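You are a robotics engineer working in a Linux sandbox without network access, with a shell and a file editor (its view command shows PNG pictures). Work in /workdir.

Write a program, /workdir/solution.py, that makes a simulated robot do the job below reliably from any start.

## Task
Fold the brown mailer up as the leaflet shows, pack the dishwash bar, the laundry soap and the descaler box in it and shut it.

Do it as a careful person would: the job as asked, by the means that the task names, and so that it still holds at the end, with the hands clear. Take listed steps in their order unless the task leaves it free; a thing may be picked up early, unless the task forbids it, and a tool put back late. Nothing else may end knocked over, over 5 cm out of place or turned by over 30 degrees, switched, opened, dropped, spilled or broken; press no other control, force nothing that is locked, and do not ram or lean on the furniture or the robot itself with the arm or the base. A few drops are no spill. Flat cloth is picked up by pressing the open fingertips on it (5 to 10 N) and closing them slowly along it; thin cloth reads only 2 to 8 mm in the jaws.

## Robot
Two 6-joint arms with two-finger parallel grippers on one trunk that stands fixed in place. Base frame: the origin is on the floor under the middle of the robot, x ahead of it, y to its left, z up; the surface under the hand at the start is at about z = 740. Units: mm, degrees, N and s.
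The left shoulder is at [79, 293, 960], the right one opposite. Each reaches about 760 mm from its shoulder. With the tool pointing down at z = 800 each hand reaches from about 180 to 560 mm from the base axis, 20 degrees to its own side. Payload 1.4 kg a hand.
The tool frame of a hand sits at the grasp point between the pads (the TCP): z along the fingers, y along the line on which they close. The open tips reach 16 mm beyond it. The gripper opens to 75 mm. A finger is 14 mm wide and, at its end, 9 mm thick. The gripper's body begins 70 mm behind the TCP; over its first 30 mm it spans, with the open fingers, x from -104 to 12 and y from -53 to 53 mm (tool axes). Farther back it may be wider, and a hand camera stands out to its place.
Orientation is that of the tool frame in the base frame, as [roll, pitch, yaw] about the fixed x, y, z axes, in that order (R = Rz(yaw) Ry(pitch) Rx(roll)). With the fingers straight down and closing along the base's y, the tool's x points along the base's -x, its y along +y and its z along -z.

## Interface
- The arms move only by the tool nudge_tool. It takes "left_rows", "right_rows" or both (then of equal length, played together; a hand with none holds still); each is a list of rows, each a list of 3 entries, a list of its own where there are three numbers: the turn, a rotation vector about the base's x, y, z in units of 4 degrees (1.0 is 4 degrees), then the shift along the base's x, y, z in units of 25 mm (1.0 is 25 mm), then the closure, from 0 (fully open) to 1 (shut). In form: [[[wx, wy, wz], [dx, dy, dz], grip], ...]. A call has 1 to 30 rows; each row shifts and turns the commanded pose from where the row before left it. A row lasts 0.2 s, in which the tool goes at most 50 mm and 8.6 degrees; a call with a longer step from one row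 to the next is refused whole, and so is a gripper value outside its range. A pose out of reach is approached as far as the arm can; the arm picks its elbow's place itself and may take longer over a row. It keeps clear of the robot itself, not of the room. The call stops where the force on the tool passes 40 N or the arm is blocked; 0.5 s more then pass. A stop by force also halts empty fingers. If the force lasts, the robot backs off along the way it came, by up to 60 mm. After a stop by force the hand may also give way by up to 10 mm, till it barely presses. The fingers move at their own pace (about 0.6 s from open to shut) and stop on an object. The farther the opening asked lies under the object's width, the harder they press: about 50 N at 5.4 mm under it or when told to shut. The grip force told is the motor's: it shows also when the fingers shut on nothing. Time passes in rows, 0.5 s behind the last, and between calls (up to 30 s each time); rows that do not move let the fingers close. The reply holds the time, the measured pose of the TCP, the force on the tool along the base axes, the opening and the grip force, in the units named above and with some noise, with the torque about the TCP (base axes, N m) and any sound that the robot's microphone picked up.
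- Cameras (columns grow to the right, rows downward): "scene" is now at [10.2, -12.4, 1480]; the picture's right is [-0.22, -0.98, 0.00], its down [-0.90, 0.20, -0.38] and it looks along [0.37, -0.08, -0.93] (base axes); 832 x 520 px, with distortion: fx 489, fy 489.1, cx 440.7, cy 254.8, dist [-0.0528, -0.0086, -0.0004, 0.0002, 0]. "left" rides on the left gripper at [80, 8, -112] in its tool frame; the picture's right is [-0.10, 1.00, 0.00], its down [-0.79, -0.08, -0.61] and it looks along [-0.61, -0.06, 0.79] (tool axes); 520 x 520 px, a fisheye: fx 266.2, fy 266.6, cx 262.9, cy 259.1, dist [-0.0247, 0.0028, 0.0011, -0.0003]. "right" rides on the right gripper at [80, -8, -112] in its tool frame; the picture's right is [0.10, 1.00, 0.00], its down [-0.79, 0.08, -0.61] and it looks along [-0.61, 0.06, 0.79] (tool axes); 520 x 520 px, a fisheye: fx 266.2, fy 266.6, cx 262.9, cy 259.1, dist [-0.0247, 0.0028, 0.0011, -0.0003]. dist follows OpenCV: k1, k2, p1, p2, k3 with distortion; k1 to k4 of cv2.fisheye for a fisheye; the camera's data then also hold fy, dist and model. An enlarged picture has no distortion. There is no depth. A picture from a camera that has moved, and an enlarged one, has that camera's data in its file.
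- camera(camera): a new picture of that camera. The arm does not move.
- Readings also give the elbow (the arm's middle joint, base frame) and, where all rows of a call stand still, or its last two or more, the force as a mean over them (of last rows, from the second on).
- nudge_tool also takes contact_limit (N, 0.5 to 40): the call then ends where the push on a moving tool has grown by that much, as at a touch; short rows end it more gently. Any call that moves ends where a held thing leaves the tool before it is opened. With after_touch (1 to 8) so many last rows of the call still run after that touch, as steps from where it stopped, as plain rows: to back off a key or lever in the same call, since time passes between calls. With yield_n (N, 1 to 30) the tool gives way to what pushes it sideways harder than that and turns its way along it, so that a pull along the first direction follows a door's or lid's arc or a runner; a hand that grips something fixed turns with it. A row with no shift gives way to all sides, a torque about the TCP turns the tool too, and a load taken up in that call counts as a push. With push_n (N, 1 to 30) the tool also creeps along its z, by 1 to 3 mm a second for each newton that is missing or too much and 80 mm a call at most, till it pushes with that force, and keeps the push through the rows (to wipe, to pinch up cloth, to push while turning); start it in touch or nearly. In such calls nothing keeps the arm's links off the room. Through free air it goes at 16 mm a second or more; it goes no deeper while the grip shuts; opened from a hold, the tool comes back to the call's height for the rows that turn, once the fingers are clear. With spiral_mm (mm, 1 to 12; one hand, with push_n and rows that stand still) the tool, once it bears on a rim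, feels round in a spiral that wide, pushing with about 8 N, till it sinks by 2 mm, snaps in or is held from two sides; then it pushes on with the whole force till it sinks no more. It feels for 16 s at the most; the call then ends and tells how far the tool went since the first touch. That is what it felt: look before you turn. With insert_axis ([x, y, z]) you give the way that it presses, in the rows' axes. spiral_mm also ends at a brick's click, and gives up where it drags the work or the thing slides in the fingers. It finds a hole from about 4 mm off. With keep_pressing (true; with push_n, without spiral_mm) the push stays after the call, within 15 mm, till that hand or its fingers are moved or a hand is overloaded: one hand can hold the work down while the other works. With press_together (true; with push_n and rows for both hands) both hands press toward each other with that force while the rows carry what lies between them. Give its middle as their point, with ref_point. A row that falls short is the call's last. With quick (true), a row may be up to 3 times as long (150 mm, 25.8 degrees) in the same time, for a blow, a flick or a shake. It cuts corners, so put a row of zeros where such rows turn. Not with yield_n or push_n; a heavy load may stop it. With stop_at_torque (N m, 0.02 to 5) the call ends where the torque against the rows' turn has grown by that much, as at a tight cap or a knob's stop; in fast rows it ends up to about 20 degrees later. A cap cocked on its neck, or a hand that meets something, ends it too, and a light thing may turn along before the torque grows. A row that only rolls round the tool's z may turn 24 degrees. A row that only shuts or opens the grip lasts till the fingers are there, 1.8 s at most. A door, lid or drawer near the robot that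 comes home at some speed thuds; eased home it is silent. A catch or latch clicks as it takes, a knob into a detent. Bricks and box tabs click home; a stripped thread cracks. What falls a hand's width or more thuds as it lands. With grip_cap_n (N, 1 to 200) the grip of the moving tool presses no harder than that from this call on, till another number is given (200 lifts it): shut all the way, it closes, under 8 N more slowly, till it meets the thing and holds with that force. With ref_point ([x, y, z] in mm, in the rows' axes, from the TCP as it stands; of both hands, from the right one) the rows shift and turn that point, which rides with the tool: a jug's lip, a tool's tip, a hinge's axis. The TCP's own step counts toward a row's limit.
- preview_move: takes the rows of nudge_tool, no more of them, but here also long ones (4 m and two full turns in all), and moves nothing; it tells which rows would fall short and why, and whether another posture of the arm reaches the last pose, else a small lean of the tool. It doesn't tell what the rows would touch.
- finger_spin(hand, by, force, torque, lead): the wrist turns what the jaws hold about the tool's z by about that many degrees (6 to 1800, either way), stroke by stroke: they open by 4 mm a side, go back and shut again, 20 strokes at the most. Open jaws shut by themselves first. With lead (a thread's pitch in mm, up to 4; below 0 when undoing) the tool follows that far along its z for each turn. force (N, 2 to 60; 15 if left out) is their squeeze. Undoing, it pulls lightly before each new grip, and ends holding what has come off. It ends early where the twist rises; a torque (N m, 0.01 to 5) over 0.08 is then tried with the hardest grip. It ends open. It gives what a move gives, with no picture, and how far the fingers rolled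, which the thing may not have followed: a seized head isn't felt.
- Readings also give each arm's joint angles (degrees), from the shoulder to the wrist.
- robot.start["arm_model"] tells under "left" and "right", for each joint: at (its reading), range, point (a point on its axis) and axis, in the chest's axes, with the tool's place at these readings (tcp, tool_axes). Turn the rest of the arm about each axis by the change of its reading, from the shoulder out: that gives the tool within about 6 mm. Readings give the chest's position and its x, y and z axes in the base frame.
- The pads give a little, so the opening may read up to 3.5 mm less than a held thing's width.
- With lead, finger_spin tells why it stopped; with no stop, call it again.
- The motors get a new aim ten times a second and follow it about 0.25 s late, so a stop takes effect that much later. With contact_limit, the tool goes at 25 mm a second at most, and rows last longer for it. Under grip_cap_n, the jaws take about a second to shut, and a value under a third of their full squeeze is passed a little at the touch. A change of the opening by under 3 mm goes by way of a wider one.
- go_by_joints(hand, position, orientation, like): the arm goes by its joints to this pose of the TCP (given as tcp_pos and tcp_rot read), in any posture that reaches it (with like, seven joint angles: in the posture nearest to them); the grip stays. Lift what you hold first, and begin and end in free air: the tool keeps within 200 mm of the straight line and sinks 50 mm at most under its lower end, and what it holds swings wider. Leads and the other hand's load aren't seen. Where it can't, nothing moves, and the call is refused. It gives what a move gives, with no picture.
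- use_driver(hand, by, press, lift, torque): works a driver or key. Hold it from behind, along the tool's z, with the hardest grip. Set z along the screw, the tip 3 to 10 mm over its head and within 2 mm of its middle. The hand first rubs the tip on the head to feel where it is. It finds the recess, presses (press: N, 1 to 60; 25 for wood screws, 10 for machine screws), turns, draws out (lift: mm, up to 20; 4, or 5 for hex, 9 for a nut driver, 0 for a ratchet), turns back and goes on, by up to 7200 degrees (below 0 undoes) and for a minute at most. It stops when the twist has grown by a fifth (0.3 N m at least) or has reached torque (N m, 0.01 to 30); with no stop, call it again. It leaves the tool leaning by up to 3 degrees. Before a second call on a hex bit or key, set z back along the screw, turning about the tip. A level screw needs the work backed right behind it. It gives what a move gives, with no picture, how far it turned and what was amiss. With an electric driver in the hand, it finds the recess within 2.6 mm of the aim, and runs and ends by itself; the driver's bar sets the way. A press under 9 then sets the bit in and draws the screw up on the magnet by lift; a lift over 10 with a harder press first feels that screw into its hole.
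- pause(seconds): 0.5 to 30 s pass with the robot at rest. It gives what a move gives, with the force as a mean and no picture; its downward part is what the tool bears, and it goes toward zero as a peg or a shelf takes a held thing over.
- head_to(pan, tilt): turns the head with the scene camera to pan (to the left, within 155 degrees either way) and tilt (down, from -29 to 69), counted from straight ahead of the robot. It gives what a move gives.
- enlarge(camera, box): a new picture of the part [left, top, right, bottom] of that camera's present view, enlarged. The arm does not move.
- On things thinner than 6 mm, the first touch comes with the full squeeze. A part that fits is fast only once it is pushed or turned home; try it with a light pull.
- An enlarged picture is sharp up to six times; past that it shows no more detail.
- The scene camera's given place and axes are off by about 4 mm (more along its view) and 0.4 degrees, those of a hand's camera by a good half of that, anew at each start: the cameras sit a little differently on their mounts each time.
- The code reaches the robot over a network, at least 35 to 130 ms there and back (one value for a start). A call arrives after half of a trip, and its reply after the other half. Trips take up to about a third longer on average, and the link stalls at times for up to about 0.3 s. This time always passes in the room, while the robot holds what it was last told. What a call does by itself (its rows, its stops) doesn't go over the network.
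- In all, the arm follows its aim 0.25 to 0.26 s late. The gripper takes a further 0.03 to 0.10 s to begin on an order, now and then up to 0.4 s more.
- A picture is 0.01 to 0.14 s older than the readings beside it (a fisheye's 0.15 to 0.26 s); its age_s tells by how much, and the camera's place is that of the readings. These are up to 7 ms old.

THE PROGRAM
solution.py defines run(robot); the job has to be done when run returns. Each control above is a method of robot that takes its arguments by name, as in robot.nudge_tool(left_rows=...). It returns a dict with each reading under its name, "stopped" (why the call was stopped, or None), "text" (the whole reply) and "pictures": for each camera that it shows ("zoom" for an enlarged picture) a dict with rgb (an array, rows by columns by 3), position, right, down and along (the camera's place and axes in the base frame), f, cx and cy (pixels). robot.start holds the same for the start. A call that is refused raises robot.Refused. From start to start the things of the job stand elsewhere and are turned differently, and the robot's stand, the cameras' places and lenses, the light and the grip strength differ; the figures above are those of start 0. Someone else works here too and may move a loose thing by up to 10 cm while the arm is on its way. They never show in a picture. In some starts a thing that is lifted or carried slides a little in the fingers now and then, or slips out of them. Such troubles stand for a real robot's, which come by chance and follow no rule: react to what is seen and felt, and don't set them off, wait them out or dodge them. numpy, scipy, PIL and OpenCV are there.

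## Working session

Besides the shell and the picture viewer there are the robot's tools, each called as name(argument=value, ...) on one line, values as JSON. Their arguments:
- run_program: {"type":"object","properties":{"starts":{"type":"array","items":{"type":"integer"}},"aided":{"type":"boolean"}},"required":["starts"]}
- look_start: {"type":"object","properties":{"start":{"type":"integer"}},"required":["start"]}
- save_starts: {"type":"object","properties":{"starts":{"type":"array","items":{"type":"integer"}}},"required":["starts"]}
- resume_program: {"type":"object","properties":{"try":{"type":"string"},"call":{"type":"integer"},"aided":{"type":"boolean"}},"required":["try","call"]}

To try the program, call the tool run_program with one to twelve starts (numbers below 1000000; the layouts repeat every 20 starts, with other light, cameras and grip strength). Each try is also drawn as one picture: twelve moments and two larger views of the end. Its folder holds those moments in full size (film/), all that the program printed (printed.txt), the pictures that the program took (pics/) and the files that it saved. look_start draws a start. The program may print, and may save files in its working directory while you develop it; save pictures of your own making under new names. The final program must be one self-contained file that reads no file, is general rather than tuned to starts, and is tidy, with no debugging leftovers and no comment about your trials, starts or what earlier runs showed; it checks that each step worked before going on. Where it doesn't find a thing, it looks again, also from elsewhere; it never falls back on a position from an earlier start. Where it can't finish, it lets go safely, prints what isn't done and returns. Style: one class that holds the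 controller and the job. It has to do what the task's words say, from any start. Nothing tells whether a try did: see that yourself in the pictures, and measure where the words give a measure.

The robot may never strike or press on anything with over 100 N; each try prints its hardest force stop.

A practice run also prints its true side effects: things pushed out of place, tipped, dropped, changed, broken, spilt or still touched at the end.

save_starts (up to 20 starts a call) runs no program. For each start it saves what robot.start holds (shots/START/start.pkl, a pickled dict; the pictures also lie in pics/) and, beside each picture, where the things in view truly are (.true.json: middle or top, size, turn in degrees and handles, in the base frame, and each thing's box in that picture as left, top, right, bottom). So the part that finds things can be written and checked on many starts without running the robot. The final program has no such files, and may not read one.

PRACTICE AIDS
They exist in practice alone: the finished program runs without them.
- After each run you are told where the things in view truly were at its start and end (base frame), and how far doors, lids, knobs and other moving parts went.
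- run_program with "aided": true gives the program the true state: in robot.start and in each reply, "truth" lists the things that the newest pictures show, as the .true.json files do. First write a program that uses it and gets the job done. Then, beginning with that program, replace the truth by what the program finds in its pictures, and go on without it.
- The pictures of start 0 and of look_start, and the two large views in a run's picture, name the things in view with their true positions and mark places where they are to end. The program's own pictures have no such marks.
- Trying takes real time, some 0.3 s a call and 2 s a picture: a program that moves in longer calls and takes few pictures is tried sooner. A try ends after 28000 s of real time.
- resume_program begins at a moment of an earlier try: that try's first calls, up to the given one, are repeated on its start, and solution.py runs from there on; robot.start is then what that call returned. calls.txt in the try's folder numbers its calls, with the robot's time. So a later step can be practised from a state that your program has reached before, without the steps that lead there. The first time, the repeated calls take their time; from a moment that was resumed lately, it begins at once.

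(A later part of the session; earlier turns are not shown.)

```bash
cd /workdir; ls; wc src/*.py dev/*.py; cat src/a_geom.py
```

```text
build.py
cal.py
cal2.py
coll.py
dev
dry.py
ed.py
kin.py
lg.py
mont.py
pics
plan.py
runs
shots
show.sh
solution.py
src
start0
t_find.py
tipcal.py
tmp
tools.py
tv.py
vis.py
   391   2915  20731 src/a_geom.py
   350   2320  19625 src/b_ctrl.py
   410   3067  23676 src/c_job.py
    78    366   5607 src/dev.py
   161    550   9201 dev/base.py
    25     74   1499 dev/e1.py
    29     83   1572 dev/e2.py
    24     60   1092 dev/e3.py
    18     32    827 dev/e4.py
    22     46   1021 dev/e5.py
    11     25    543 dev/e6.py
    19     55   1064 dev/e7.py
    26    206   1331 dev/lib1.py
    37    129   2132 dev/lib2.py
    20     64   1167 dev/x1.py
    26     87   1637 dev/x10.py
     5     10    320 dev/x11.py
    19     42   1011 dev/x2.py
    26     76   1579 dev/x3.py
     8     13    330 dev/x4.py
    23     63   1190 dev/x5.py
    14     47    696 dev/x6.py
    50    166   3018 dev/x7.py
    15     39    980 dev/x8.py
     6     12    357 dev/x9.py
  1813  10547 102206 total
"""Folds a roll-end mailer, packs three products in it and shuts it.

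Lengths are in mm and angles in degrees. The mailer's frame has its origin on the table under
the middle of the floor panel, x to the right, y toward the lid and z up.
"""
import re
from collections import namedtuple

import cv2
import numpy as np
from scipy.ndimage import map_coordinates
from scipy.spatial.transform import Rotation

HANDS = ("left", "right")
SIDE = {"left": -1, "right": 1}
OTHER = {"left": "right", "right": "left"}
TABLE_Z = 740.0
WORK_PLACE = (362.0, -100.0)                  # x and yaw at which the hands reach the front wall and the sides
TIP = np.array([0.0, 0.0, 16.0])             # end of the fingers in the tool frame
TIP_CORNER = np.array([6.5, 0.0, 14.0])      # the corner of it that the hand's camera sees
JOINTS = [0, 1, 3, 4, 5, 6]                  # the entries of a joint reading that move
STIFFNESS = np.array([340, 400, 400, 14, 14, 13.0])   # of the joints, N m / rad
UP = np.array([0.0, 0.0, 1.0])
# Each product's length and width, the colour channel that rules its pack, and its place across the box.
PRODUCTS = {"descaler box": (70, 50, 0, 58), "dishwash bar": (75, 48, 1, -58), "laundry soap": (80, 45, 2, 0)}
RULING = ((1, 1.9, 1.9), (1.2, 1, 1.55), (1.75, 1.15, 1))   # by how much it exceeds red, green and blue

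# A point on a hand's way. Without a grip the fingers keep theirs; the force is what the tips exert.
Way = namedtuple("Way", "tips axes grip force", defaults=(None, None))


def turn(axis, degrees):
    """Rotation matrix about an axis."""
    x, y, z = np.asarray(axis, float) / np.linalg.norm(axis)
    k = np.array([[0, -z, y], [z, 0, -x], [-y, x, 0]])
    a = np.radians(degrees)
    return np.eye(3) + np.sin(a) * k + (1 - np.cos(a)) * k @ k


def turn_vector(matrix):
    """Rotation vector of a matrix, in degrees."""
    return Rotation.from_matrix(matrix).as_rotvec(degrees=True)


def turn_by(vector):
    return Rotation.from_rotvec(vector, degrees=True).as_matrix()


def heading(degrees):
    a = np.radians(degrees)
    return np.array([np.cos(a), np.sin(a), 0.0])


def attitude(spin=0.0, lean=0.0, toward=90.0):
    """Tool axes: fingers down, the camera toward -y turned by spin, the tips leading by lean."""
    return (turn(heading(toward - 90), lean) @ turn(UP, spin + 90) @ np.diag([-1.0, 1, -1]))


def pad_way(point, axes, facing, opening, force=None):
    """The Way that puts the tip of the pad that faces a direction at a point."""
    across = axes[:, 1] * np.sign(axes[:, 1] @ facing)
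    return Way(point + across * opening / 2, axes, 1 - opening / 75, force)


def swing(out, up, degrees):
    """The direction of a flap that is folded so far from out toward up, and that of its motion."""
    cos, sin, _ = heading(degrees)
    return cos * out + sin * up, cos * up - sin * out


def blank_panels():
    """The die cut: name -> (parent, point on the crease, outward direction, outline)."""
    corner = [(70 + 22 * np.cos(a), 292.5 + 22 * np.sin(a)) for a in np.linspace(0, np.pi / 2, 5)]
    panels = {
        "floor": (None, None, None, [(-108.2, -66.5), (108.2, -66.5), (108.2, 66.5), (-108.2, 66.5)]),
        "front": ("floor", (0, -66.5), (0, -1),
                  [(-105, -66.5), (-105, -128.8), (-11, -128.8), (-7.8, -121), (0, -117.8),
                   (7.8, -121), (11, -128.8), (105, -128.8), (105, -66.5)]),
        "back": ("floor", (0, 66.5), (0, 1), [(-105, 66.5), (105, 66.5), (105, 129.5), (-105, 129.5)]),
        "lid": ("back", (0, 129.5), (0, 1), [(-97, 129.5), (97, 129.5), (97, 258.5), (-97, 258.5)]),
        "tuck": ("lid", (0, 258.5), (0, 1),
                 [(92, 258.5)] + corner + [(-x, y) for x, y in corner[::-1]] + [(-92, 258.5)]),
    }
    ear = [(105, 69.5), (163, 69.5), (167, 73), (167, 110.5), (142, 123.5), (105, 127)]
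    wing = [(97, 250), (150, 232), (150, 185), (141, 169), (132, 156), (123, 145), (115, 138),
            (107, 133.5), (97, 131)]
    inner = [(177.8, 63.5), (238.5, 60.5), (238.5, 48), (241.5, 47), (241.5, 22), (238.5, 21)]
    for hand, s in SIDE.items():
        for name, parent, crease, outline in (
                ("back ear", "back", 105, ear),
                ("front ear", "front", 105, [(x, -y) for x, y in ear]),
                ("wing", "lid", 97, wing),
                ("outer", "floor", 108.2, [(108.2, -67.5), (171.3, -67.5), (171.3, 67.5), (108.2, 67.5)]),
                ("top", f"{hand} outer", 171.3, [(171.3, -63.5), (177.8, -63.5), (177.8, 63.5), (171.3, 63.5)]),
                ("inner", f"{hand} top", 177.8, inner + [(x, -y) for x, y in inner[::-1]])):
            panels[f"{hand} {name}"] = (parent, (s * crease, 0), (s, 0), [(s * x, y) for x, y in outline])
    return panels


def rim_of(outline, step=5.0):
    """An outline as a fine polygon, with sample points on it and their anticlockwise tangents."""
    a = np.c_[np.array(outline, float), np.zeros(len(outline))]
    b = np.roll(a, -1, 0)
    sense = np.sign(np.cross(a, b)[:, 2].sum())
    polygon, points, tangents = [], [], []
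    for p, q in zip(a, b):
        length = np.linalg.norm(q - p)
        n = max(1, round(length / step))
        polygon += [p + (q - p) * k / n for k in range(n)]
        if length > 7:
            points += [p + (q - p) * (k + 0.5) / n for k in range(n)]
            tangents += [sense * (q - p) / length] * n
    return np.array(polygon), np.array(points).reshape(-1, 3), np.array(tangents).reshape(-1, 3)


PANELS = blank_panels()
RIMS = {name: rim_of(panel[3]) for name, panel in PANELS.items()}
DIE = np.full((700, 700), -1.0)              # the number of the panel at each mm of the flat die cut
for number, (rim, _, _) in enumerate(RIMS.values()):
    cv2.fillPoly(DIE, [np.round(rim[:, :2] + 350).astype(np.int32)], number)


def panel_at(points):
    u, v = np.clip(np.nan_to_num(points[:, :2]) + 350.5, 0, 699).astype(int).T
    return DIE[v, u]


def panel_frames(angles):
    """For each panel, the turn and shift from the flat die cut into the mailer's frame."""
    frames = {"floor": (np.eye(3), 1.5 * UP)}
    for name, (parent, crease, out, _) in list(PANELS.items())[1:]:
        fold = turn([out[1], -out[0], 0], angles.get(name, 0.0))
        crease = np.array([*crease, 0.0])
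        axes, origin = frames[parent]
        frames[name] = (axes @ fold, origin + axes @ (crease - fold @ crease))
    return frames


def hinge(name, at, angles):
    """A point on a panel's crease, that far along it, the panel's direction when flat, and its inside."""
    parent, crease, out, _ = PANELS[name]
    axes, origin = panel_frames(angles)[parent]
    return axes @ (np.array([*crease, 0.0]) + at * np.abs([out[1], out[0], 0])) + origin, axes @ [*out, 0], axes[:, 2]


def hangs_on(name, ancestor):
    return name is not None and (name == ancestor or hangs_on(PANELS[name][0], ancestor))


def project(view, points):
    """Pixels of points that are given in the base frame."""
    x, y, z = np.moveaxis((np.asarray(points) - view["position"]) @ view["axes"], -1, 0)
    k = view.get("dist")
    if view.get("model") == "fisheye":
        r = np.hypot(x, y) + 1e-9
        a = np.arctan2(r, z)
        scale = a * (1 + k[0] * a**2 + k[1] * a**4 + k[2] * a**6 + k[3] * a**8) / r
        x, y = x * scale, y * scale
    else:
        x, y = x / z, y / z
        if k is not None:
            r2 = np.minimum(x * x + y * y, 2.0)
            scale = 1 + k[0] * r2 + k[1] * r2**2 + k[4] * r2**3
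            x, y = (x * scale + 2 * k[2] * x * y + k[3] * (r2 + 2 * x * x),
                    y * scale + k[2] * (r2 + 2 * y * y) + 2 * k[3] * x * y)
    return np.stack([view["cx"] + view["f"] * x, view["cy"] + view.get("fy", view["f"]) * y], -1)


def rays(view, pixels):
    """Unit directions in the base frame through these pixels."""
    pixels = np.asarray(pixels, float).reshape(-1, 1, 2)
    matrix = np.array([[view["f"], 0, view["cx"]], [0, view.get("fy", view["f"]), view["cy"]], [0, 0, 1]])
    undistort = cv2.fisheye.undistortPoints if view.get("model") == "fisheye" else cv2.undistortPoints
    xy = undistort(pixels, matrix, np.array(view.get("dist", np.zeros(5)), float))[:, 0]
    d = np.c_[xy, np.ones(len(xy))] @ view["axes"].T
    return d / np.linalg.norm(d, axis=1)[:, None]


def sample(image, pixels):
    return map_coordinates(image, [pixels[..., 1], pixels[..., 0]], order=1, mode="nearest")


def as_view(picture):
    """A picture with its camera's axes as a matrix and the maps in which edges are looked for."""
    view = {k: v for k, v in picture.items() if v is not None}
    view["position"] = np.array(picture["position"], float)
    view["axes"] = Rotation.from_matrix(
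        np.array([picture["right"], picture["down"], picture["along"]], float).T).as_matrix()
    smooth = cv2.GaussianBlur(np.asarray(picture["rgb"], np.float32), (0, 0), 0.7) + 4
    view["light"] = smooth.mean(2)
    view["brown"] = np.log(smooth[..., 0] / smooth[..., 2])
    view["red"] = np.log(smooth[..., 0] / smooth[..., 1])
    view["busy"] = cv2.GaussianBlur(np.hypot(*np.gradient(np.log(view["light"]))), (0, 0), 1.2)
    view["black"] = 1.0 * ((view["light"] < 0.3 * np.percentile(view["light"], 80)) & (view["brown"] < 0.5))
    return view


def card_behind(frames, eye, points):
    """How far behind each point, seen from the eye, the nearest card lies; all in the mailer's frame."""
    nearest = np.full(len(points), np.inf)
    for number, (axes, origin) in enumerate(frames.values()):
        start, ray = (eye - origin) @ axes, (points - eye) @ axes
        share = -start[2] / np.where(np.abs(ray[:, 2]) > 1e-6, ray[:, 2], 1e-6)
        hit = (share > 0) & (panel_at(start + share[:, None] * ray) == number)
        nearest[hit] = np.minimum(nearest, share)[hit]
    return (nearest - 1) * np.linalg.norm(points - eye, axis=1)


def visible_edges(view, pose, angles):
    """Points on the edges of the mailer that this view would show.

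    Gives their places in the base frame, their outward normals in the picture, their panels, and
    which of them lie on the mailer's outline rather than before more card.
    """
    frames, eye = panel_frames(angles), (view["position"] - pose[1]) @ pose[0]
    parts = []
    for name, (axes, origin) in frames.items():
        parent, crease, out, _ = PANELS[name]
        _, rim, along = RIMS[name]
        folded = (np.abs((rim[:, :2] - crease) @ out) < 0.1) & (abs(angles.get(name, 0)) > 40) if parent else False
        parts.append((rim @ axes.T + origin, along @ axes.T, np.tile(axes[:, 2], (len(rim), 1)),
                      [name] * len(rim), np.broadcast_to(folded, len(rim))))
    points, tangents, normals, names, folded = map(np.concatenate, zip(*parts))
    distance = np.linalg.norm(points - eye, axis=1)[:, None]
    out = np.cross(tangents, points - eye) / distance
    slant = np.linalg.norm(out, axis=1)[:, None] + 1e-9
    out *= np.sign((out * np.cross(tangents, normals)).sum(1))[:, None] / slant
    outer = points + 1.5 * normals * np.sign((out * normals).sum(1))[:, None]
    behind = np.min([card_behind(frames, eye, outer + out * pixels * distance / view["f"]) for pixels in (3, 6)], 0)
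    free = np.isinf(behind)
    shown = (free | (behind > 14) | folded) & (card_behind(frames, eye, points) > -5) & (slant[:, 0] > 0.3)
    points = np.where(free[:, None], outer, points) @ pose[0].T + pose[1]
    pixels = project(view, points)
    along = project(view, points + tangents @ pose[0].T) - pixels
    across = np.c_[along[:, 1], -along[:, 0]] / (np.linalg.norm(along, axis=1)[:, None] + 1e-9)
    across *= np.sign(((project(view, points + out @ pose[0].T) - pixels) * across).sum(1))[:, None]
    shown &= ((pixels > 8) & (pixels < np.array(view["light"].shape[::-1]) - 9)).all(1)
    return points[shown], across[shown], names[shown], free[shown]


def inner_edges(view, pixels, normals, reach):
    """How far along each normal an edge with card on both sides lies, and whether one does within reach."""
    steps = np.arange(-reach - 5, reach + 5.1, 0.5)
    line = pixels[:, None] + normals[:, None] * steps[None, :, None]
    along = np.c_[normals[:, 1], -normals[:, 0]][:, None]
    busy = sum(sample(view["busy"], line + shift * along) for shift in (-2.5, 0, 2.5)) / 3
    card = sample(view["brown"], line) > 0.7 * np.median(sample(view["brown"], pixels))
    at = np.arange(10, len(steps) - 10)
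    ridge = busy[:, at] - np.maximum(busy[:, at - 8], busy[:, at + 8])
    ridge = np.where(card[:, at - 10] & card[:, at + 10] & (busy[:, at] >= np.maximum(busy[:, at - 1], busy[:, at + 1])), ridge, 0)
    best = (np.minimum(ridge, 0.05) * (1 - 0.3 * np.abs(steps[at]) / reach)).argmax(1)
    return steps[at[best]], ridge[np.arange(len(line)), best] > 0.014


def card_edges(view, pixels, normals, reach):
    """How far along each normal the card ends, and whether it does so within reach."""
    steps = np.arange(-reach - 4, reach + 4.1, 0.5)
    line = pixels[:, None] + normals[:, None] * steps[None, :, None]
    brown, red, light, black = (sample(view[key], line) for key in ("brown", "red", "light", "black"))
    total = np.c_[np.zeros(len(line)), np.cumsum(brown, 1)]
    at = np.arange(8, len(steps) - 8)
    drop = (total[:, at] - total[:, at - 6] - total[:, at + 7] + total[:, at + 1]) / 6
    plain = (light[:, at + 6] > 0.4 * light[:, at - 6]) & (black[:, at - 6] + black[:, at + 6] < 0.5)
    drop = np.where(plain & (brown[:, at + 6] > -0.15) & (red[:, at - 6] < 0.8 * brown[:, at - 6]), drop, 0)
    best = (np.minimum(drop, 0.5) * (1 - 0.3 * np.abs(steps[at]) / reach)).argmax(1)
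    row, column = np.arange(len(line))[:, None], at[best][:, None]
    inside = brown[row, column - np.arange(5, 8)].mean(1, keepdims=True)
    outside = brown[row, column + np.arange(5, 8)].mean(1, keepdims=True)
    share = np.clip((brown[row, column + np.arange(-4, 5)] - outside) / np.maximum(inside - outside, 0.05), 0, 1)
    return steps[at[best]] + (share.sum(1) - 4.5) / 2, drop[row[:, 0], best] > 0.13


def fit_outline(view, pose, angles, pivot, spread, loose, reaches):
    """Fits the mailer's outline to a view.

    The unknowns are a shift and a turn about the pivot, with the prior covariance spread, and
    the creases in loose (name -> standard deviation).
    """
    prior = np.diag(np.r_[np.zeros(6), [1 / s**2 for s in loose.values()]])
    prior[:6, :6] = np.linalg.inv(spread)
    x = np.zeros(len(prior))
    fit = {"found": 0, "share": 0.0}
    for reach in reaches:
        rotation = turn_by(x[3:6])
        now = (rotation @ pose[0], rotation @ (pose[1] - pivot) + pivot + x[:3])
        bent = {**angles, **{name: angles.get(name, 0) + a for name, a in zip(loose, x[6:])}}
        points, normals, names, free = visible_edges(view, now, bent)
        pixels = project(view, points)
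        lit = sample(view["black"], pixels + 4 * normals) + sample(view["black"], pixels - 4 * normals) < 0.5
        if lit.sum() < 12:
            return {"found": 0, "share": 0.0}
        offset, seen = np.where(free, card_edges(view, pixels, normals, reach), inner_edges(view, pixels, normals, reach))
        tolerance = np.where(free, 1, 1.7)
        slope = np.stack([((project(view, points + 0.1 * e) - pixels) * normals).sum(1) * 10 for e in np.eye(3)], 1)
        columns = [slope, np.radians(np.cross(points - pivot - x[:3], slope))]
        frames = panel_frames(bent)
        for name in loose:
            _, crease, out, _ = PANELS[name]
            axes, origin = now[0] @ frames[name][0], now[0] @ frames[name][1] + now[1]
            sweep = np.cross(axes @ [out[1], -out[0], 0], points - origin - axes @ [*crease, 0])
            moved = np.isin(names, [n for n in PANELS if hangs_on(n, name)])
            columns.append(np.radians((sweep * slope).sum(1) * moved)[:, None])
        jacobian, step = np.hstack(columns), np.zeros(len(x))
        for k in range(1, 7):
            miss = jacobian @ step - offset
            weight = 0.25 * seen / tolerance**2 / (1 + (miss / np.maximum(0.8 * tolerance, reach * 0.62**k))**2)**2
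            information = jacobian.T @ (jacobian * weight[:, None]) + prior
            step -= np.linalg.solve(information, jacobian.T @ (weight * miss) + prior @ (x + step))
        x += step
        good = (seen > 0) & (np.abs(jacobian @ step - offset) < 1.5 * tolerance)
        fit = {"pose": now, "angles": bent, "change": x[:6], "spread": np.linalg.inv(information)[:6, :6],
               "found": int(good.sum()), "share": (good & lit).sum() / lit.sum(),
               "names": names, "good": good, "lit": lit, "pixels": pixels + normals * offset[:, None]}
    return fit


def search_outline(view, pose, angles, span, twist):
    """The place on the table, within span and twist of a pose, that suits a view best."""
    points, normals, _, free = visible_edges(view, pose, angles)
    points, normals = points[free], normals[free]
    rim = (points - pose[1]) @ pose[0]
    ahead = rays(view, project(view, points) + 8 * normals) - rays(view, project(view, points))
    ahead = ahead / np.linalg.norm(ahead, axis=1)[:, None] @ pose[0]
    keep = slice(None, None, max(1, len(rim) // 120))
    rim, ahead = rim[keep], ahead[keep]
    usable = (view["light"] > 0.3 * np.percentile(view["light"], 80)) & (view["brown"] > 0) & (view["red"] < 0.6)
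    brown = cv2.GaussianBlur(np.clip(view["brown"], 0, 1.2), (0, 0), 1.5)
    size = np.array(brown.shape[::-1])

    def at(image, places):
        u, v = np.moveaxis(np.clip(np.round(project(view, places)).astype(int), 0, size - 1), -1, 0)
        return image[v, u]

    best = pose
    for step, margin in ((16, 14), (5, 6)):
        grid = np.arange(-span, span + 1, step)
        shifts = np.array([(x, y, 0) for x in grid for y in grid])[:, None] + best[1]
        trials = []
        for angle in np.arange(-twist, twist + 0.1, step / 4):
            axes = turn(UP, angle) @ best[0]
            inside, outside = (shifts + (rim + s * margin * ahead) @ axes.T for s in (-1, 1))
            drop = np.clip(at(brown, inside) - at(brown, outside), -0.25, 0.25)
            score = (drop * (at(usable, inside) & at(usable, outside))).mean(1)
            trials.append((score.max(), axes, shifts[score.argmax(), 0]))
        best = max(trials, key=lambda trial: trial[0])[1:]
        span, twist = 15, 5
    return best


def fingertip_pixel(view, place, direction):
    """The pixel of the dark fingertip that is expected at a place, or None."""
    centre = project(view, place)
    along = project(view, place + direction) - centre
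    along /= np.linalg.norm(along)
    across = np.array([-along[1], along[0]])
    scale = view["f"] / np.linalg.norm(place - view["position"])
    steps = np.arange(-10, 10, 0.1) * scale
    patch = sample(np.asarray(view["rgb"], np.float32).max(2),
                   centre + steps[:, None, None] * along + steps[None, :, None] * across)
    dark, bright = np.percentile(patch[:15], 8), np.median(patch[-40:])
    count, labels = cv2.connectedComponents((patch < (dark + bright) / 2).astype(np.uint8))
    if count < 2 or bright < 1.8 * dark or not labels[0].any():
        return None
    finger = labels == np.bincount(labels[0][labels[0] > 0]).argmax()
    end = np.flatnonzero(finger.sum(1) >= 6).max()
    columns = np.nonzero(finger[max(end - 10, 0):end + 1])[1]
    if end > len(steps) - 10 or np.ptp(columns) > 45:
        return None
    return centre + steps[end] * along + steps[columns].mean() * across


def find_product(view, name, centre, span, height=TABLE_Z + 12):
    """A product's middle and the heading of its long side, looked for within span of a place."""
    length, width, channel, _ = PRODUCTS[name]
    steps = np.arange(-span, span + 1.0)
    x, y = np.meshgrid(centre[0] + steps, centre[1] + steps)
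    pixels = project(view, np.stack([x, y, np.full_like(x, height)], -1)).astype(np.float32)
    top = cv2.remap(np.asarray(view["rgb"]), pixels[..., 0], pixels[..., 1], cv2.INTER_LINEAR)
    top = cv2.GaussianBlur(top.astype(np.float32), (0, 0), 1.0) + 4
    mask = (top[..., [channel]] >= top * RULING[channel]).all(2).astype(np.uint8)
    mask = cv2.morphologyEx(mask, cv2.MORPH_OPEN, np.ones((3, 3)))
    mask = cv2.morphologyEx(mask, cv2.MORPH_CLOSE, cv2.getStructuringElement(cv2.MORPH_ELLIPSE, (27, 27)))
    best, least = None, 22.0
    for contour in cv2.findContours(mask, cv2.RETR_EXTERNAL, cv2.CHAIN_APPROX_SIMPLE)[0]:
        (u, v), (a, b), angle = cv2.minAreaRect(contour)
        miss = np.hypot(max(a, b) - length - 2, min(a, b) - width - 2)
        if miss < least and cv2.contourArea(cv2.convexHull(contour)) > 0.8 * a * b:
            best, least = (np.array([centre[0] + u - span, centre[1] + v - span, height]), angle + 90 * (a < b)), miss
    return best
```

```bash
cd /workdir; cat src/b_ctrl.py
```

```text
class MailerPacker:
    """Controller and job.

    One Kalman filter holds the joint offsets of both arms, the scene camera's error and the
    mailer's place. Each hand works in the mailer's frame as its own camera saw that last.
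    """

    SLOT = {"left": slice(0, 6), "right": slice(6, 12), "scene": slice(12, 18), "mailer": slice(18, 21)}

    def __init__(self, robot):
        self.robot = robot
        self.reading = robot.start
        self.chest = np.array(robot.start["chest position"], float)
        self.state = np.zeros(21)
        self.covariance = np.diag(np.array([2.0] * 12 + [4, 4, 6, 0.4, 0.4, 0.4] + [50, 50, 20])**2)
        self.angles = {}
        self.aim = {hand: self.read_pose(hand) for hand in HANDS}
        self.grip = {hand: 0.0 for hand in HANDS}
        self.frame, self.mount = {}, {}
        self.tip_shift = {hand: np.zeros(3) for hand in HANDS}
        for hand in HANDS:
            view, (axes, place) = as_view(robot.start["pictures"][hand]), self.aim[hand]
            self.mount[hand] = (axes.T @ view["axes"], axes.T @ (view["position"] - place))

    # Kinematics. A pose is (axes, place); "read" poses are the motors', the others are true.

    def read_pose(self, hand):
        return (Rotation.from_euler("xyz", self.reading[f"{hand}_tcp_rot"], degrees=True).as_matrix(),
                np.array(self.reading[f"{hand}_tcp_pos"], float))

    def forward(self, hand, joints):
        """The tool's pose at these joint angles, and the Jacobian of its tips (per degree)."""
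        model = self.robot.start["arm_model"][hand]
        axes, shift, points, directions = np.eye(3), self.chest, [], []
        for index, angle in zip(JOINTS, joints):
            point, axis = np.array(model["point"][index]), model["axis"][index]
            points.append(axes @ point + shift)
            directions.append(axes @ axis)
            rotation = turn(axis, angle - model["at"][index])
            axes, shift = axes @ rotation, shift + axes @ (point - rotation @ point)
        pose = (axes @ np.array(model["tool_axes"]).T, axes @ model["tcp"] + shift)
        lever = pose[1] + pose[0] @ TIP - np.array(points)
        return pose, np.vstack([np.radians(np.cross(directions, lever)).T, np.array(directions).T])

    def inverse(self, hand, pose, margin=0.0, offsets=0.0):
        """Joint angles for a pose, kept that far inside their ranges, and how far they miss it."""
        low, high = np.array(self.robot.start["arm_model"][hand]["range"], float)[JOINTS].T + offsets
        joints = np.array(self.reading[f"{hand}_joint angles"], float)[JOINTS]
        joints[2] = max(joints[2], 45)
        weight = np.array([1, 1, 1, 3.5, 3.5, 3.5])
        for _ in range(40):
            (axes, place), jacobian = self.forward(hand, joints)
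            miss = weight * np.r_[pose[1] + pose[0] @ TIP - place - axes @ TIP, turn_vector(pose[0] @ axes.T)]
            if np.linalg.norm(miss) < 0.03:
                break
            jacobian = jacobian * weight[:, None]
            step = np.linalg.solve(jacobian.T @ jacobian + 0.01 * np.eye(6), jacobian.T @ miss)
            joints = joints + step * min(1, 30 / np.abs(step).max())
            joints[5] = (joints[5] + 180) % 360 - 180
            joints[:5] = np.clip(joints, low + margin, high - margin)[:5]
        return joints, np.linalg.norm(miss) + max(0, abs(joints[5]) - high[5] + margin)

    def offset_pose(self, hand, pose, sense, force=None):
        """A read pose made true (sense 1), or the aim for a true pose and a force on the tips (-1)."""
        joints, _ = self.inverse(hand, pose)
        (axes, place), jacobian = self.forward(hand, joints)
        joints = joints + sense * self.state[self.SLOT[hand]]
        if force is not None:
            joints += np.degrees(np.degrees(jacobian[:3].T @ force) / 1000 / STIFFNESS)
        (new_axes, new_place), _ = self.forward(hand, joints)
        return Rotation.from_matrix(new_axes @ axes.T @ pose[0]).as_matrix(), pose[1] + new_place - place

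    def mailer_pose(self):
        x, y, yaw = self.state[self.SLOT["mailer"]]
        return turn(UP, yaw), np.array([x, y, TABLE_Z])

    def to_base(self, hand, tips, axes):
        """The tool's pose in the base frame for its tips' place and axes in the mailer's frame."""
        frame_axes, origin = self.frame.get(hand) or self.mailer_pose()
        return frame_axes @ axes, frame_axes @ (np.asarray(tips, float) - axes @ TIP) + origin

    def where(self, hand, pose=None):
        """The place of the fingertips and the tool's axes in the mailer's frame."""
        frame_axes, origin = self.frame.get(hand) or self.mailer_pose()
        axes, place = self.offset_pose(hand, pose or self.read_pose(hand), 1)
        return frame_axes.T @ (place + axes @ TIP - origin), frame_axes.T @ axes

    def aimed(self, hand):
        """Where the fingertips would be in the mailer's frame if nothing held them back."""
        return self.where(hand, self.aim[hand])[0]

    def lag(self, hand):
        return self.where(hand)[0] - self.aimed(hand)

    def reaches(self, hand, tips, axes):
        joints, miss = self.inverse(hand, self.to_base(hand, tips, axes), margin=6, offsets=self.state[self.SLOT[hand]])
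        return miss < 0.5 and joints[2] - self.state[self.SLOT[hand]][2] > 36

    def lean_for(self, hand, ways, along=None):
        """The least lean, away from the shoulder or along a line, with which a hand reaches all these Ways."""
        frame_axes, origin = self.frame.get(hand) or self.mailer_pose()
        shoulder = frame_axes.T @ (self.robot.start["arm_model"][hand]["point"][0] + self.chest - origin)
        outward = np.mean([way[0] for way in ways], 0) - shoulder
        if along is not None:
            outward = along * np.sign(along @ outward)
        for degrees in range(0, 55, 5):
            lean = turn(np.cross(outward, UP), degrees)
            if all(self.reaches(hand, way[0], lean @ way[1]) for way in ways):
                return lean
        raise RuntimeError(f"the {hand} hand does not reach its work")

    def leaning(self, hand, places, axes, along=None):
        return self.lean_for(hand, [(place, axes) for place in places], along) @ axes

    # Motion

    def send(self, poses, step=45.0, restarts=4, moving=None, **options):
        """Plays read poses (hand -> list of (axes, place, grip)) as rows; False if that is stopped.

        The way is taken up again where the robot halts only because card has slid out of the jaws,
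        or because of a jolt on the hand that holds the mailer down.
        """
        rows, stages, moving = {hand: [] for hand in poses}, [], moving or list(poses)
        for index, stage in enumerate(zip(*poses.values())):
            legs = {}
            for hand, (axes, place, grip) in zip(poses, stage):
                legs[hand] = (turn_vector(axes @ self.aim[hand][0].T), place - self.aim[hand][1], self.grip[hand], grip)
                self.aim[hand], self.grip[hand] = (axes, place), grip
            n = max(max(np.linalg.norm(w) / min(8.0, step / 3), np.linalg.norm(d) / step) for w, d, _, _ in legs.values())
            n = max(1, int(np.ceil(n)))
            stages += [index] * n
            for hand, (w, d, old, new) in legs.items():
                rows[hand] += [[(w / 4 / n).tolist(), (d / 25 / n).tolist(), float(old + (new - old) * (k + 1) / n)]
                               for k in range(n)]
        for first in range(0, len(stages), 30):
            self.reading = self.robot.nudge_tool(
                **{f"{hand}_rows": rows[hand][first:first + 30] for hand in rows}, **options)
            if self.reading["stopped"]:
                resting = {hand: [(*self.aim[hand], self.grip[hand])] for hand in HANDS if hand not in poses}
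                self.aim = {hand: self.read_pose(hand) for hand in HANDS}
                halt = re.search(r"row (\d+) \((\w+) hand\)", self.reading["stopped"])
                if not (halt and restarts and (halt[2] not in moving or "left the tool" in self.reading["stopped"])):
                    return False
                row = first + int(halt[1]) - 1
                self.grip.update({hand: rows[hand][row][2] for hand in rows})
                ahead = {hand: [(*self.aim[hand], self.grip[hand])] + poses[hand][stages[row]:] for hand in poses}
                stay = {hand: pose * (stages[-1] - stages[row] + 2) for hand, pose in resting.items()}
                return self.send({**ahead, **stay}, min(step, 20), restarts - 1, moving, **options)
            short = [hand for hand in rows if f"{hand} hand out of reach" in self.reading["text"]]
            if short:
                self.aim.update({hand: self.read_pose(hand) for hand in short})
                return False
        return True

    def move(self, paths, step=45.0, **options):
        """Moves hands together along paths of Way points in the mailer's frame."""
        poses = {}
        for hand, path in paths.items():
            poses[hand], grip = [], self.grip[hand]
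            for way in (Way(*point) for point in path):
                grip = grip if way.grip is None else way.grip
                push = None if way.force is None else self.mailer_pose()[0] @ way.force
                poses[hand].append((*self.offset_pose(hand, self.to_base(hand, way.tips, way.axes), -1, push), grip))
        return self.send(poses, step, **options)

    def go(self, hand, *path, **options):
        """Moves one hand, and gives the job up if it does not get through."""
        if not self.move({hand: path}, **options):
            raise RuntimeError(f"the {hand} hand was stopped on its way")

    def follow(self, hand, ways, together=1, step=25, near=9.0):
        """Moves along Ways, so many at a time, and makes up for what the soft joints fall short."""
        extra = np.zeros(3)
        for first in range(0, len(ways), together):
            part = ways[first:first + together]
            for _ in range(3):
                self.go(hand, *(way._replace(tips=way.tips + extra) for way in part), step=step)
                miss = (part[-1].tips - self.where(hand)[0]) * [1, 1, 0]
                extra, part = np.clip(extra + 0.6 * miss, -18, 18), part[-1:]
                if np.linalg.norm(miss) < near:
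                    break
            else:
                raise RuntimeError(f"the {hand} hand is held back")

    def press(self, hand, force, seconds=1.0, direction=-UP):
        """Has the robot push with this force for a while, and works out how far its aim has crept."""
        axis = self.mailer_pose()[0] @ direction / np.linalg.norm(direction)
        rows = [[[0, 0, 0], [0, 0, 0], self.grip[hand]]] * round(5 * seconds)
        self.reading = self.robot.nudge_tool(**{f"{hand}_rows": rows}, push_n=force, insert_axis=axis.tolist())
        if self.reading["stopped"]:
            self.aim = {hand: self.read_pose(hand) for hand in HANDS}
            raise RuntimeError(f"the {hand} hand was stopped while it pressed")
        joints = self.inverse(hand, self.read_pose(hand))[0]
        along = np.linalg.solve(self.forward(hand, joints)[1], np.r_[axis, 0, 0, 0])
        stiffness = along * STIFFNESS * np.radians(1)**2 * 1000
        creep = (force - stiffness @ (self.inverse(hand, self.aim[hand])[0] - joints)) / (stiffness @ along)
        self.aim[hand] = (self.aim[hand][0], self.aim[hand][1] + creep * axis); self.note('press %.1f'%creep, hand)

    def touch_down(self, hand, place, axes, depth=15.0):
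        """Lowers the tips onto the surface expected at a place; gives the height at which they rest."""
        pose = self.to_base(hand, place, axes)
        give = (self.offset_pose(hand, pose, 0, UP)[1] - pose[1])[2]
        step = float(np.clip(14 * give, 1.5, 4.0))
        free = self.reading[f"{hand}_contact_force"][2]
        for aim in np.arange(min(2.5, 5 - 2 * step), -depth, -step):
            self.go(hand, (np.asarray(place) + aim * UP, axes), step=12)
            height = self.where(hand)[0][2]
            if height > place[2] + aim + 2.2 or self.reading[f"{hand}_contact_force"][2] > free + 6:
                return height
        return place[2]

    def rise(self, hand, height):
        """Takes a hand straight up into free air, where it is known to stand at its aim."""
        tips, axes = self.where(hand)
        if tips[2] < height - 5:
            tips[2] = height
            self.go(hand, (tips, self.leaning(hand, [tips], axes)))
        if np.linalg.norm(self.lag(hand)) > 3:
            self.aim[hand] = self.read_pose(hand)

    def travel(self, hand, tips, axes, grip=None, height=110):
        """Takes a hand to a place over the work, turning it the way that its joints can."""
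        self.rise(hand, height)
        here, end = self.where(hand)[0], np.array([*tips[:2], max(tips[2], height)])
        first, last = (self.inverse(hand, pose)[0] for pose in (self.read_pose(hand), self.to_base(hand, end, axes)))
        frame_axes = (self.frame.get(hand) or self.mailer_pose())[0]
        turned = [(here + f * (end - here), frame_axes.T @ self.forward(hand, first + f * (last - first))[0][0], grip)
                  for f in (0.33, 0.67) if np.abs(last - first).max() > 50]
        self.go(hand, *turned, (end, axes, grip), *([(tips, axes)] if tips[2] < height else []))

    # Sight

    def view_of(self, camera, picture=None):
        """A picture with its camera's true pose, a pivot, and how the filter's state moves it."""
        view = as_view(picture or self.robot.camera(camera=camera)["pictures"][camera])
        if camera == "scene":
            error = self.state[self.SLOT["scene"]]
            view["position"] = view["position"] + error[:3]
            view["axes"] = turn_by(error[3:]) @ view["axes"]
            view["pivot"], view["jacobian"] = view["position"], np.eye(6)
            return view
        mount_axes, mount_place = self.mount[camera]
        axes = view["axes"] @ mount_axes.T
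        view["read"] = (axes, view["position"] - axes @ mount_place)
        axes, place = self.offset_pose(camera, view["read"], 1)
        view["tool"] = (axes, place)
        view["axes"], view["position"] = axes @ mount_axes, place + axes @ (mount_place - self.tip_shift[camera])
        view["pivot"] = place + axes @ TIP
        view["jacobian"] = self.forward(camera, self.inverse(camera, view["read"])[0])[1]
        return view

    def enlarged(self, camera, view, points, border):
        """An enlarged view that takes in these points of the base frame."""
        pixels = project(view, points)
        size = np.array(view["light"].shape[::-1])
        middle = (pixels.min(0) + pixels.max(0)) / 2
        half = size * min(0.5, ((np.ptp(pixels, axis=0) / 2 + border) / size).max())
        middle = np.clip(middle, half, size - half)
        box = [int(v) for v in (*(middle - half), *(middle + half))]
        return self.robot.enlarge(camera=camera, box=box)["pictures"]["zoom"]

    def absorb(self, camera, view, slack, loose=None, others=()):
        """Fits the mailer to a view and updates the filter.

        Slack is how far it may have slid, loose how far creases may have turned, and others
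        lists further sets of crease angles that are worth a try.
        """
        pose = self.mailer_pose()
        covariance = self.covariance.copy()
        covariance[self.SLOT["mailer"], self.SLOT["mailer"]] += np.diag([slack, slack, slack / 3])**2
        effect = np.zeros((6, 21))
        effect[:, self.SLOT[camera]] = -view["jacobian"]
        effect[:, self.SLOT["mailer"]] = np.array(
            [[1, 0, 0, 0, 0, 0], [0, 1, 0, 0, 0, 0], [*np.radians(np.cross(UP, view["pivot"] - pose[1])), *UP]]).T
        own = [0.3] * 3 + [0.05] * 3 if camera == "scene" else [1.8] * 3 + [0.35] * 3
        spread = effect @ covariance @ effect.T + np.diag(own)**2
        loose = {**{name: 2.5 for name, angle in self.angles.items() if angle}, **(loose or {})}
        best = {"found": 0, "share": 0.0, "angles": self.angles}
        for other in ({}, *others):
            for reaches in ((12, 8, 5, 3, 3, 3), (36, 26, 18, 12, 8, 5, 3, 3)):
                fit = fit_outline(view, pose, {**best["angles"], **other}, view["pivot"], spread, loose, reaches)
                best = max(best, fit, key=lambda f: f["found"] * f["share"])
                if best["share"] > 0.85:
                    break
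        if best["found"] < 35 or best["share"] < 0.55:
            return None
        gain = covariance @ effect.T @ np.linalg.inv(spread)
        self.state = self.state + gain @ best["change"]
        self.covariance = covariance + gain @ (best["spread"] - spread) @ gain.T
        self.angles = best["angles"]
        self.frame = {}
        if camera != "scene":
            axes, place = self.offset_pose(camera, view["read"], 1)
            rotation = axes @ view["tool"][0].T
            self.frame[camera] = (rotation @ best["pose"][0], rotation @ (best["pose"][1] - view["tool"][1]) + place)
        return best

    def survey(self, span=130, twist=40):
        """Searches the scene camera's picture for the mailer."""
        view = self.view_of("scene")
        axes, origin = search_outline(view, self.mailer_pose(), self.angles, span, twist)
        before = self.state.copy()
        self.state[self.SLOT["mailer"]] = [*origin[:2], np.degrees(np.arctan2(axes[1, 0], axes[0, 0]))]
        fit = self.absorb("scene", view, 15)
        if fit is None:
            self.state = before
        return view if fit else None

    def inspect(self, *others):
        """Measures all creases with both hands out of the way; others are states that may have come about."""
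        self.park(*HANDS)
        loose = {name: 7.0 for angles in (self.angles, *others) for name, angle in angles.items() if angle}
        view = self.view_of("scene")
        for slack in (15, 5):
            axes, origin = self.mailer_pose()
            rim = np.vstack([RIMS[name][0] @ a.T + o for name, (a, o) in panel_frames(self.angles).items()])
            close = self.view_of("scene", self.enlarged("scene", view, rim @ axes.T + origin, 22))
            fit = self.absorb("scene", close, slack, loose, others)
            if fit and fit["share"] > 0.7:
                return
            self.survey()
        raise RuntimeError("the mailer is not seen as it should be")

    def look(self, hand, slack=4.0, loose=None):
        """Finds the mailer with a hand's camera, if need be with the scene camera's help."""
        fit = self.absorb(hand, self.view_of(hand), slack, loose)
        if fit is None:
            self.survey()
            fit = self.absorb(hand, self.view_of(hand), 10, loose)
        if fit is None:
            raise RuntimeError("the mailer is not seen as it should be")
        return fit

    def find_fingertips(self, hand, view):
        """Measures where the open fingertips are in the hand's camera; False if they don't show."""
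        axes, place = view["tool"]
        corners = [place + axes @ (TIP_CORNER + [0, y, 0]) for y in (-38, 38)]
        close = as_view(self.enlarged(hand, view, corners, 26))
        axes, place = view["read"]
        pixels = [fingertip_pixel(close, place + axes @ (TIP_CORNER + [0, y, 0]), axes[:, 2]) for y in (-38, 38)]
        if any(pixel is None for pixel in pixels):
            return False
        a, b = rays(close, pixels) @ axes
        middle = (a + b) / np.linalg.norm(a + b)
        shift = self.mount[hand][1] + middle * 38 / np.tan(np.arccos(a @ b) / 2) - TIP_CORNER
        if np.linalg.norm(shift) > 12:
            return False
        self.tip_shift[hand] = shift
        return True
```

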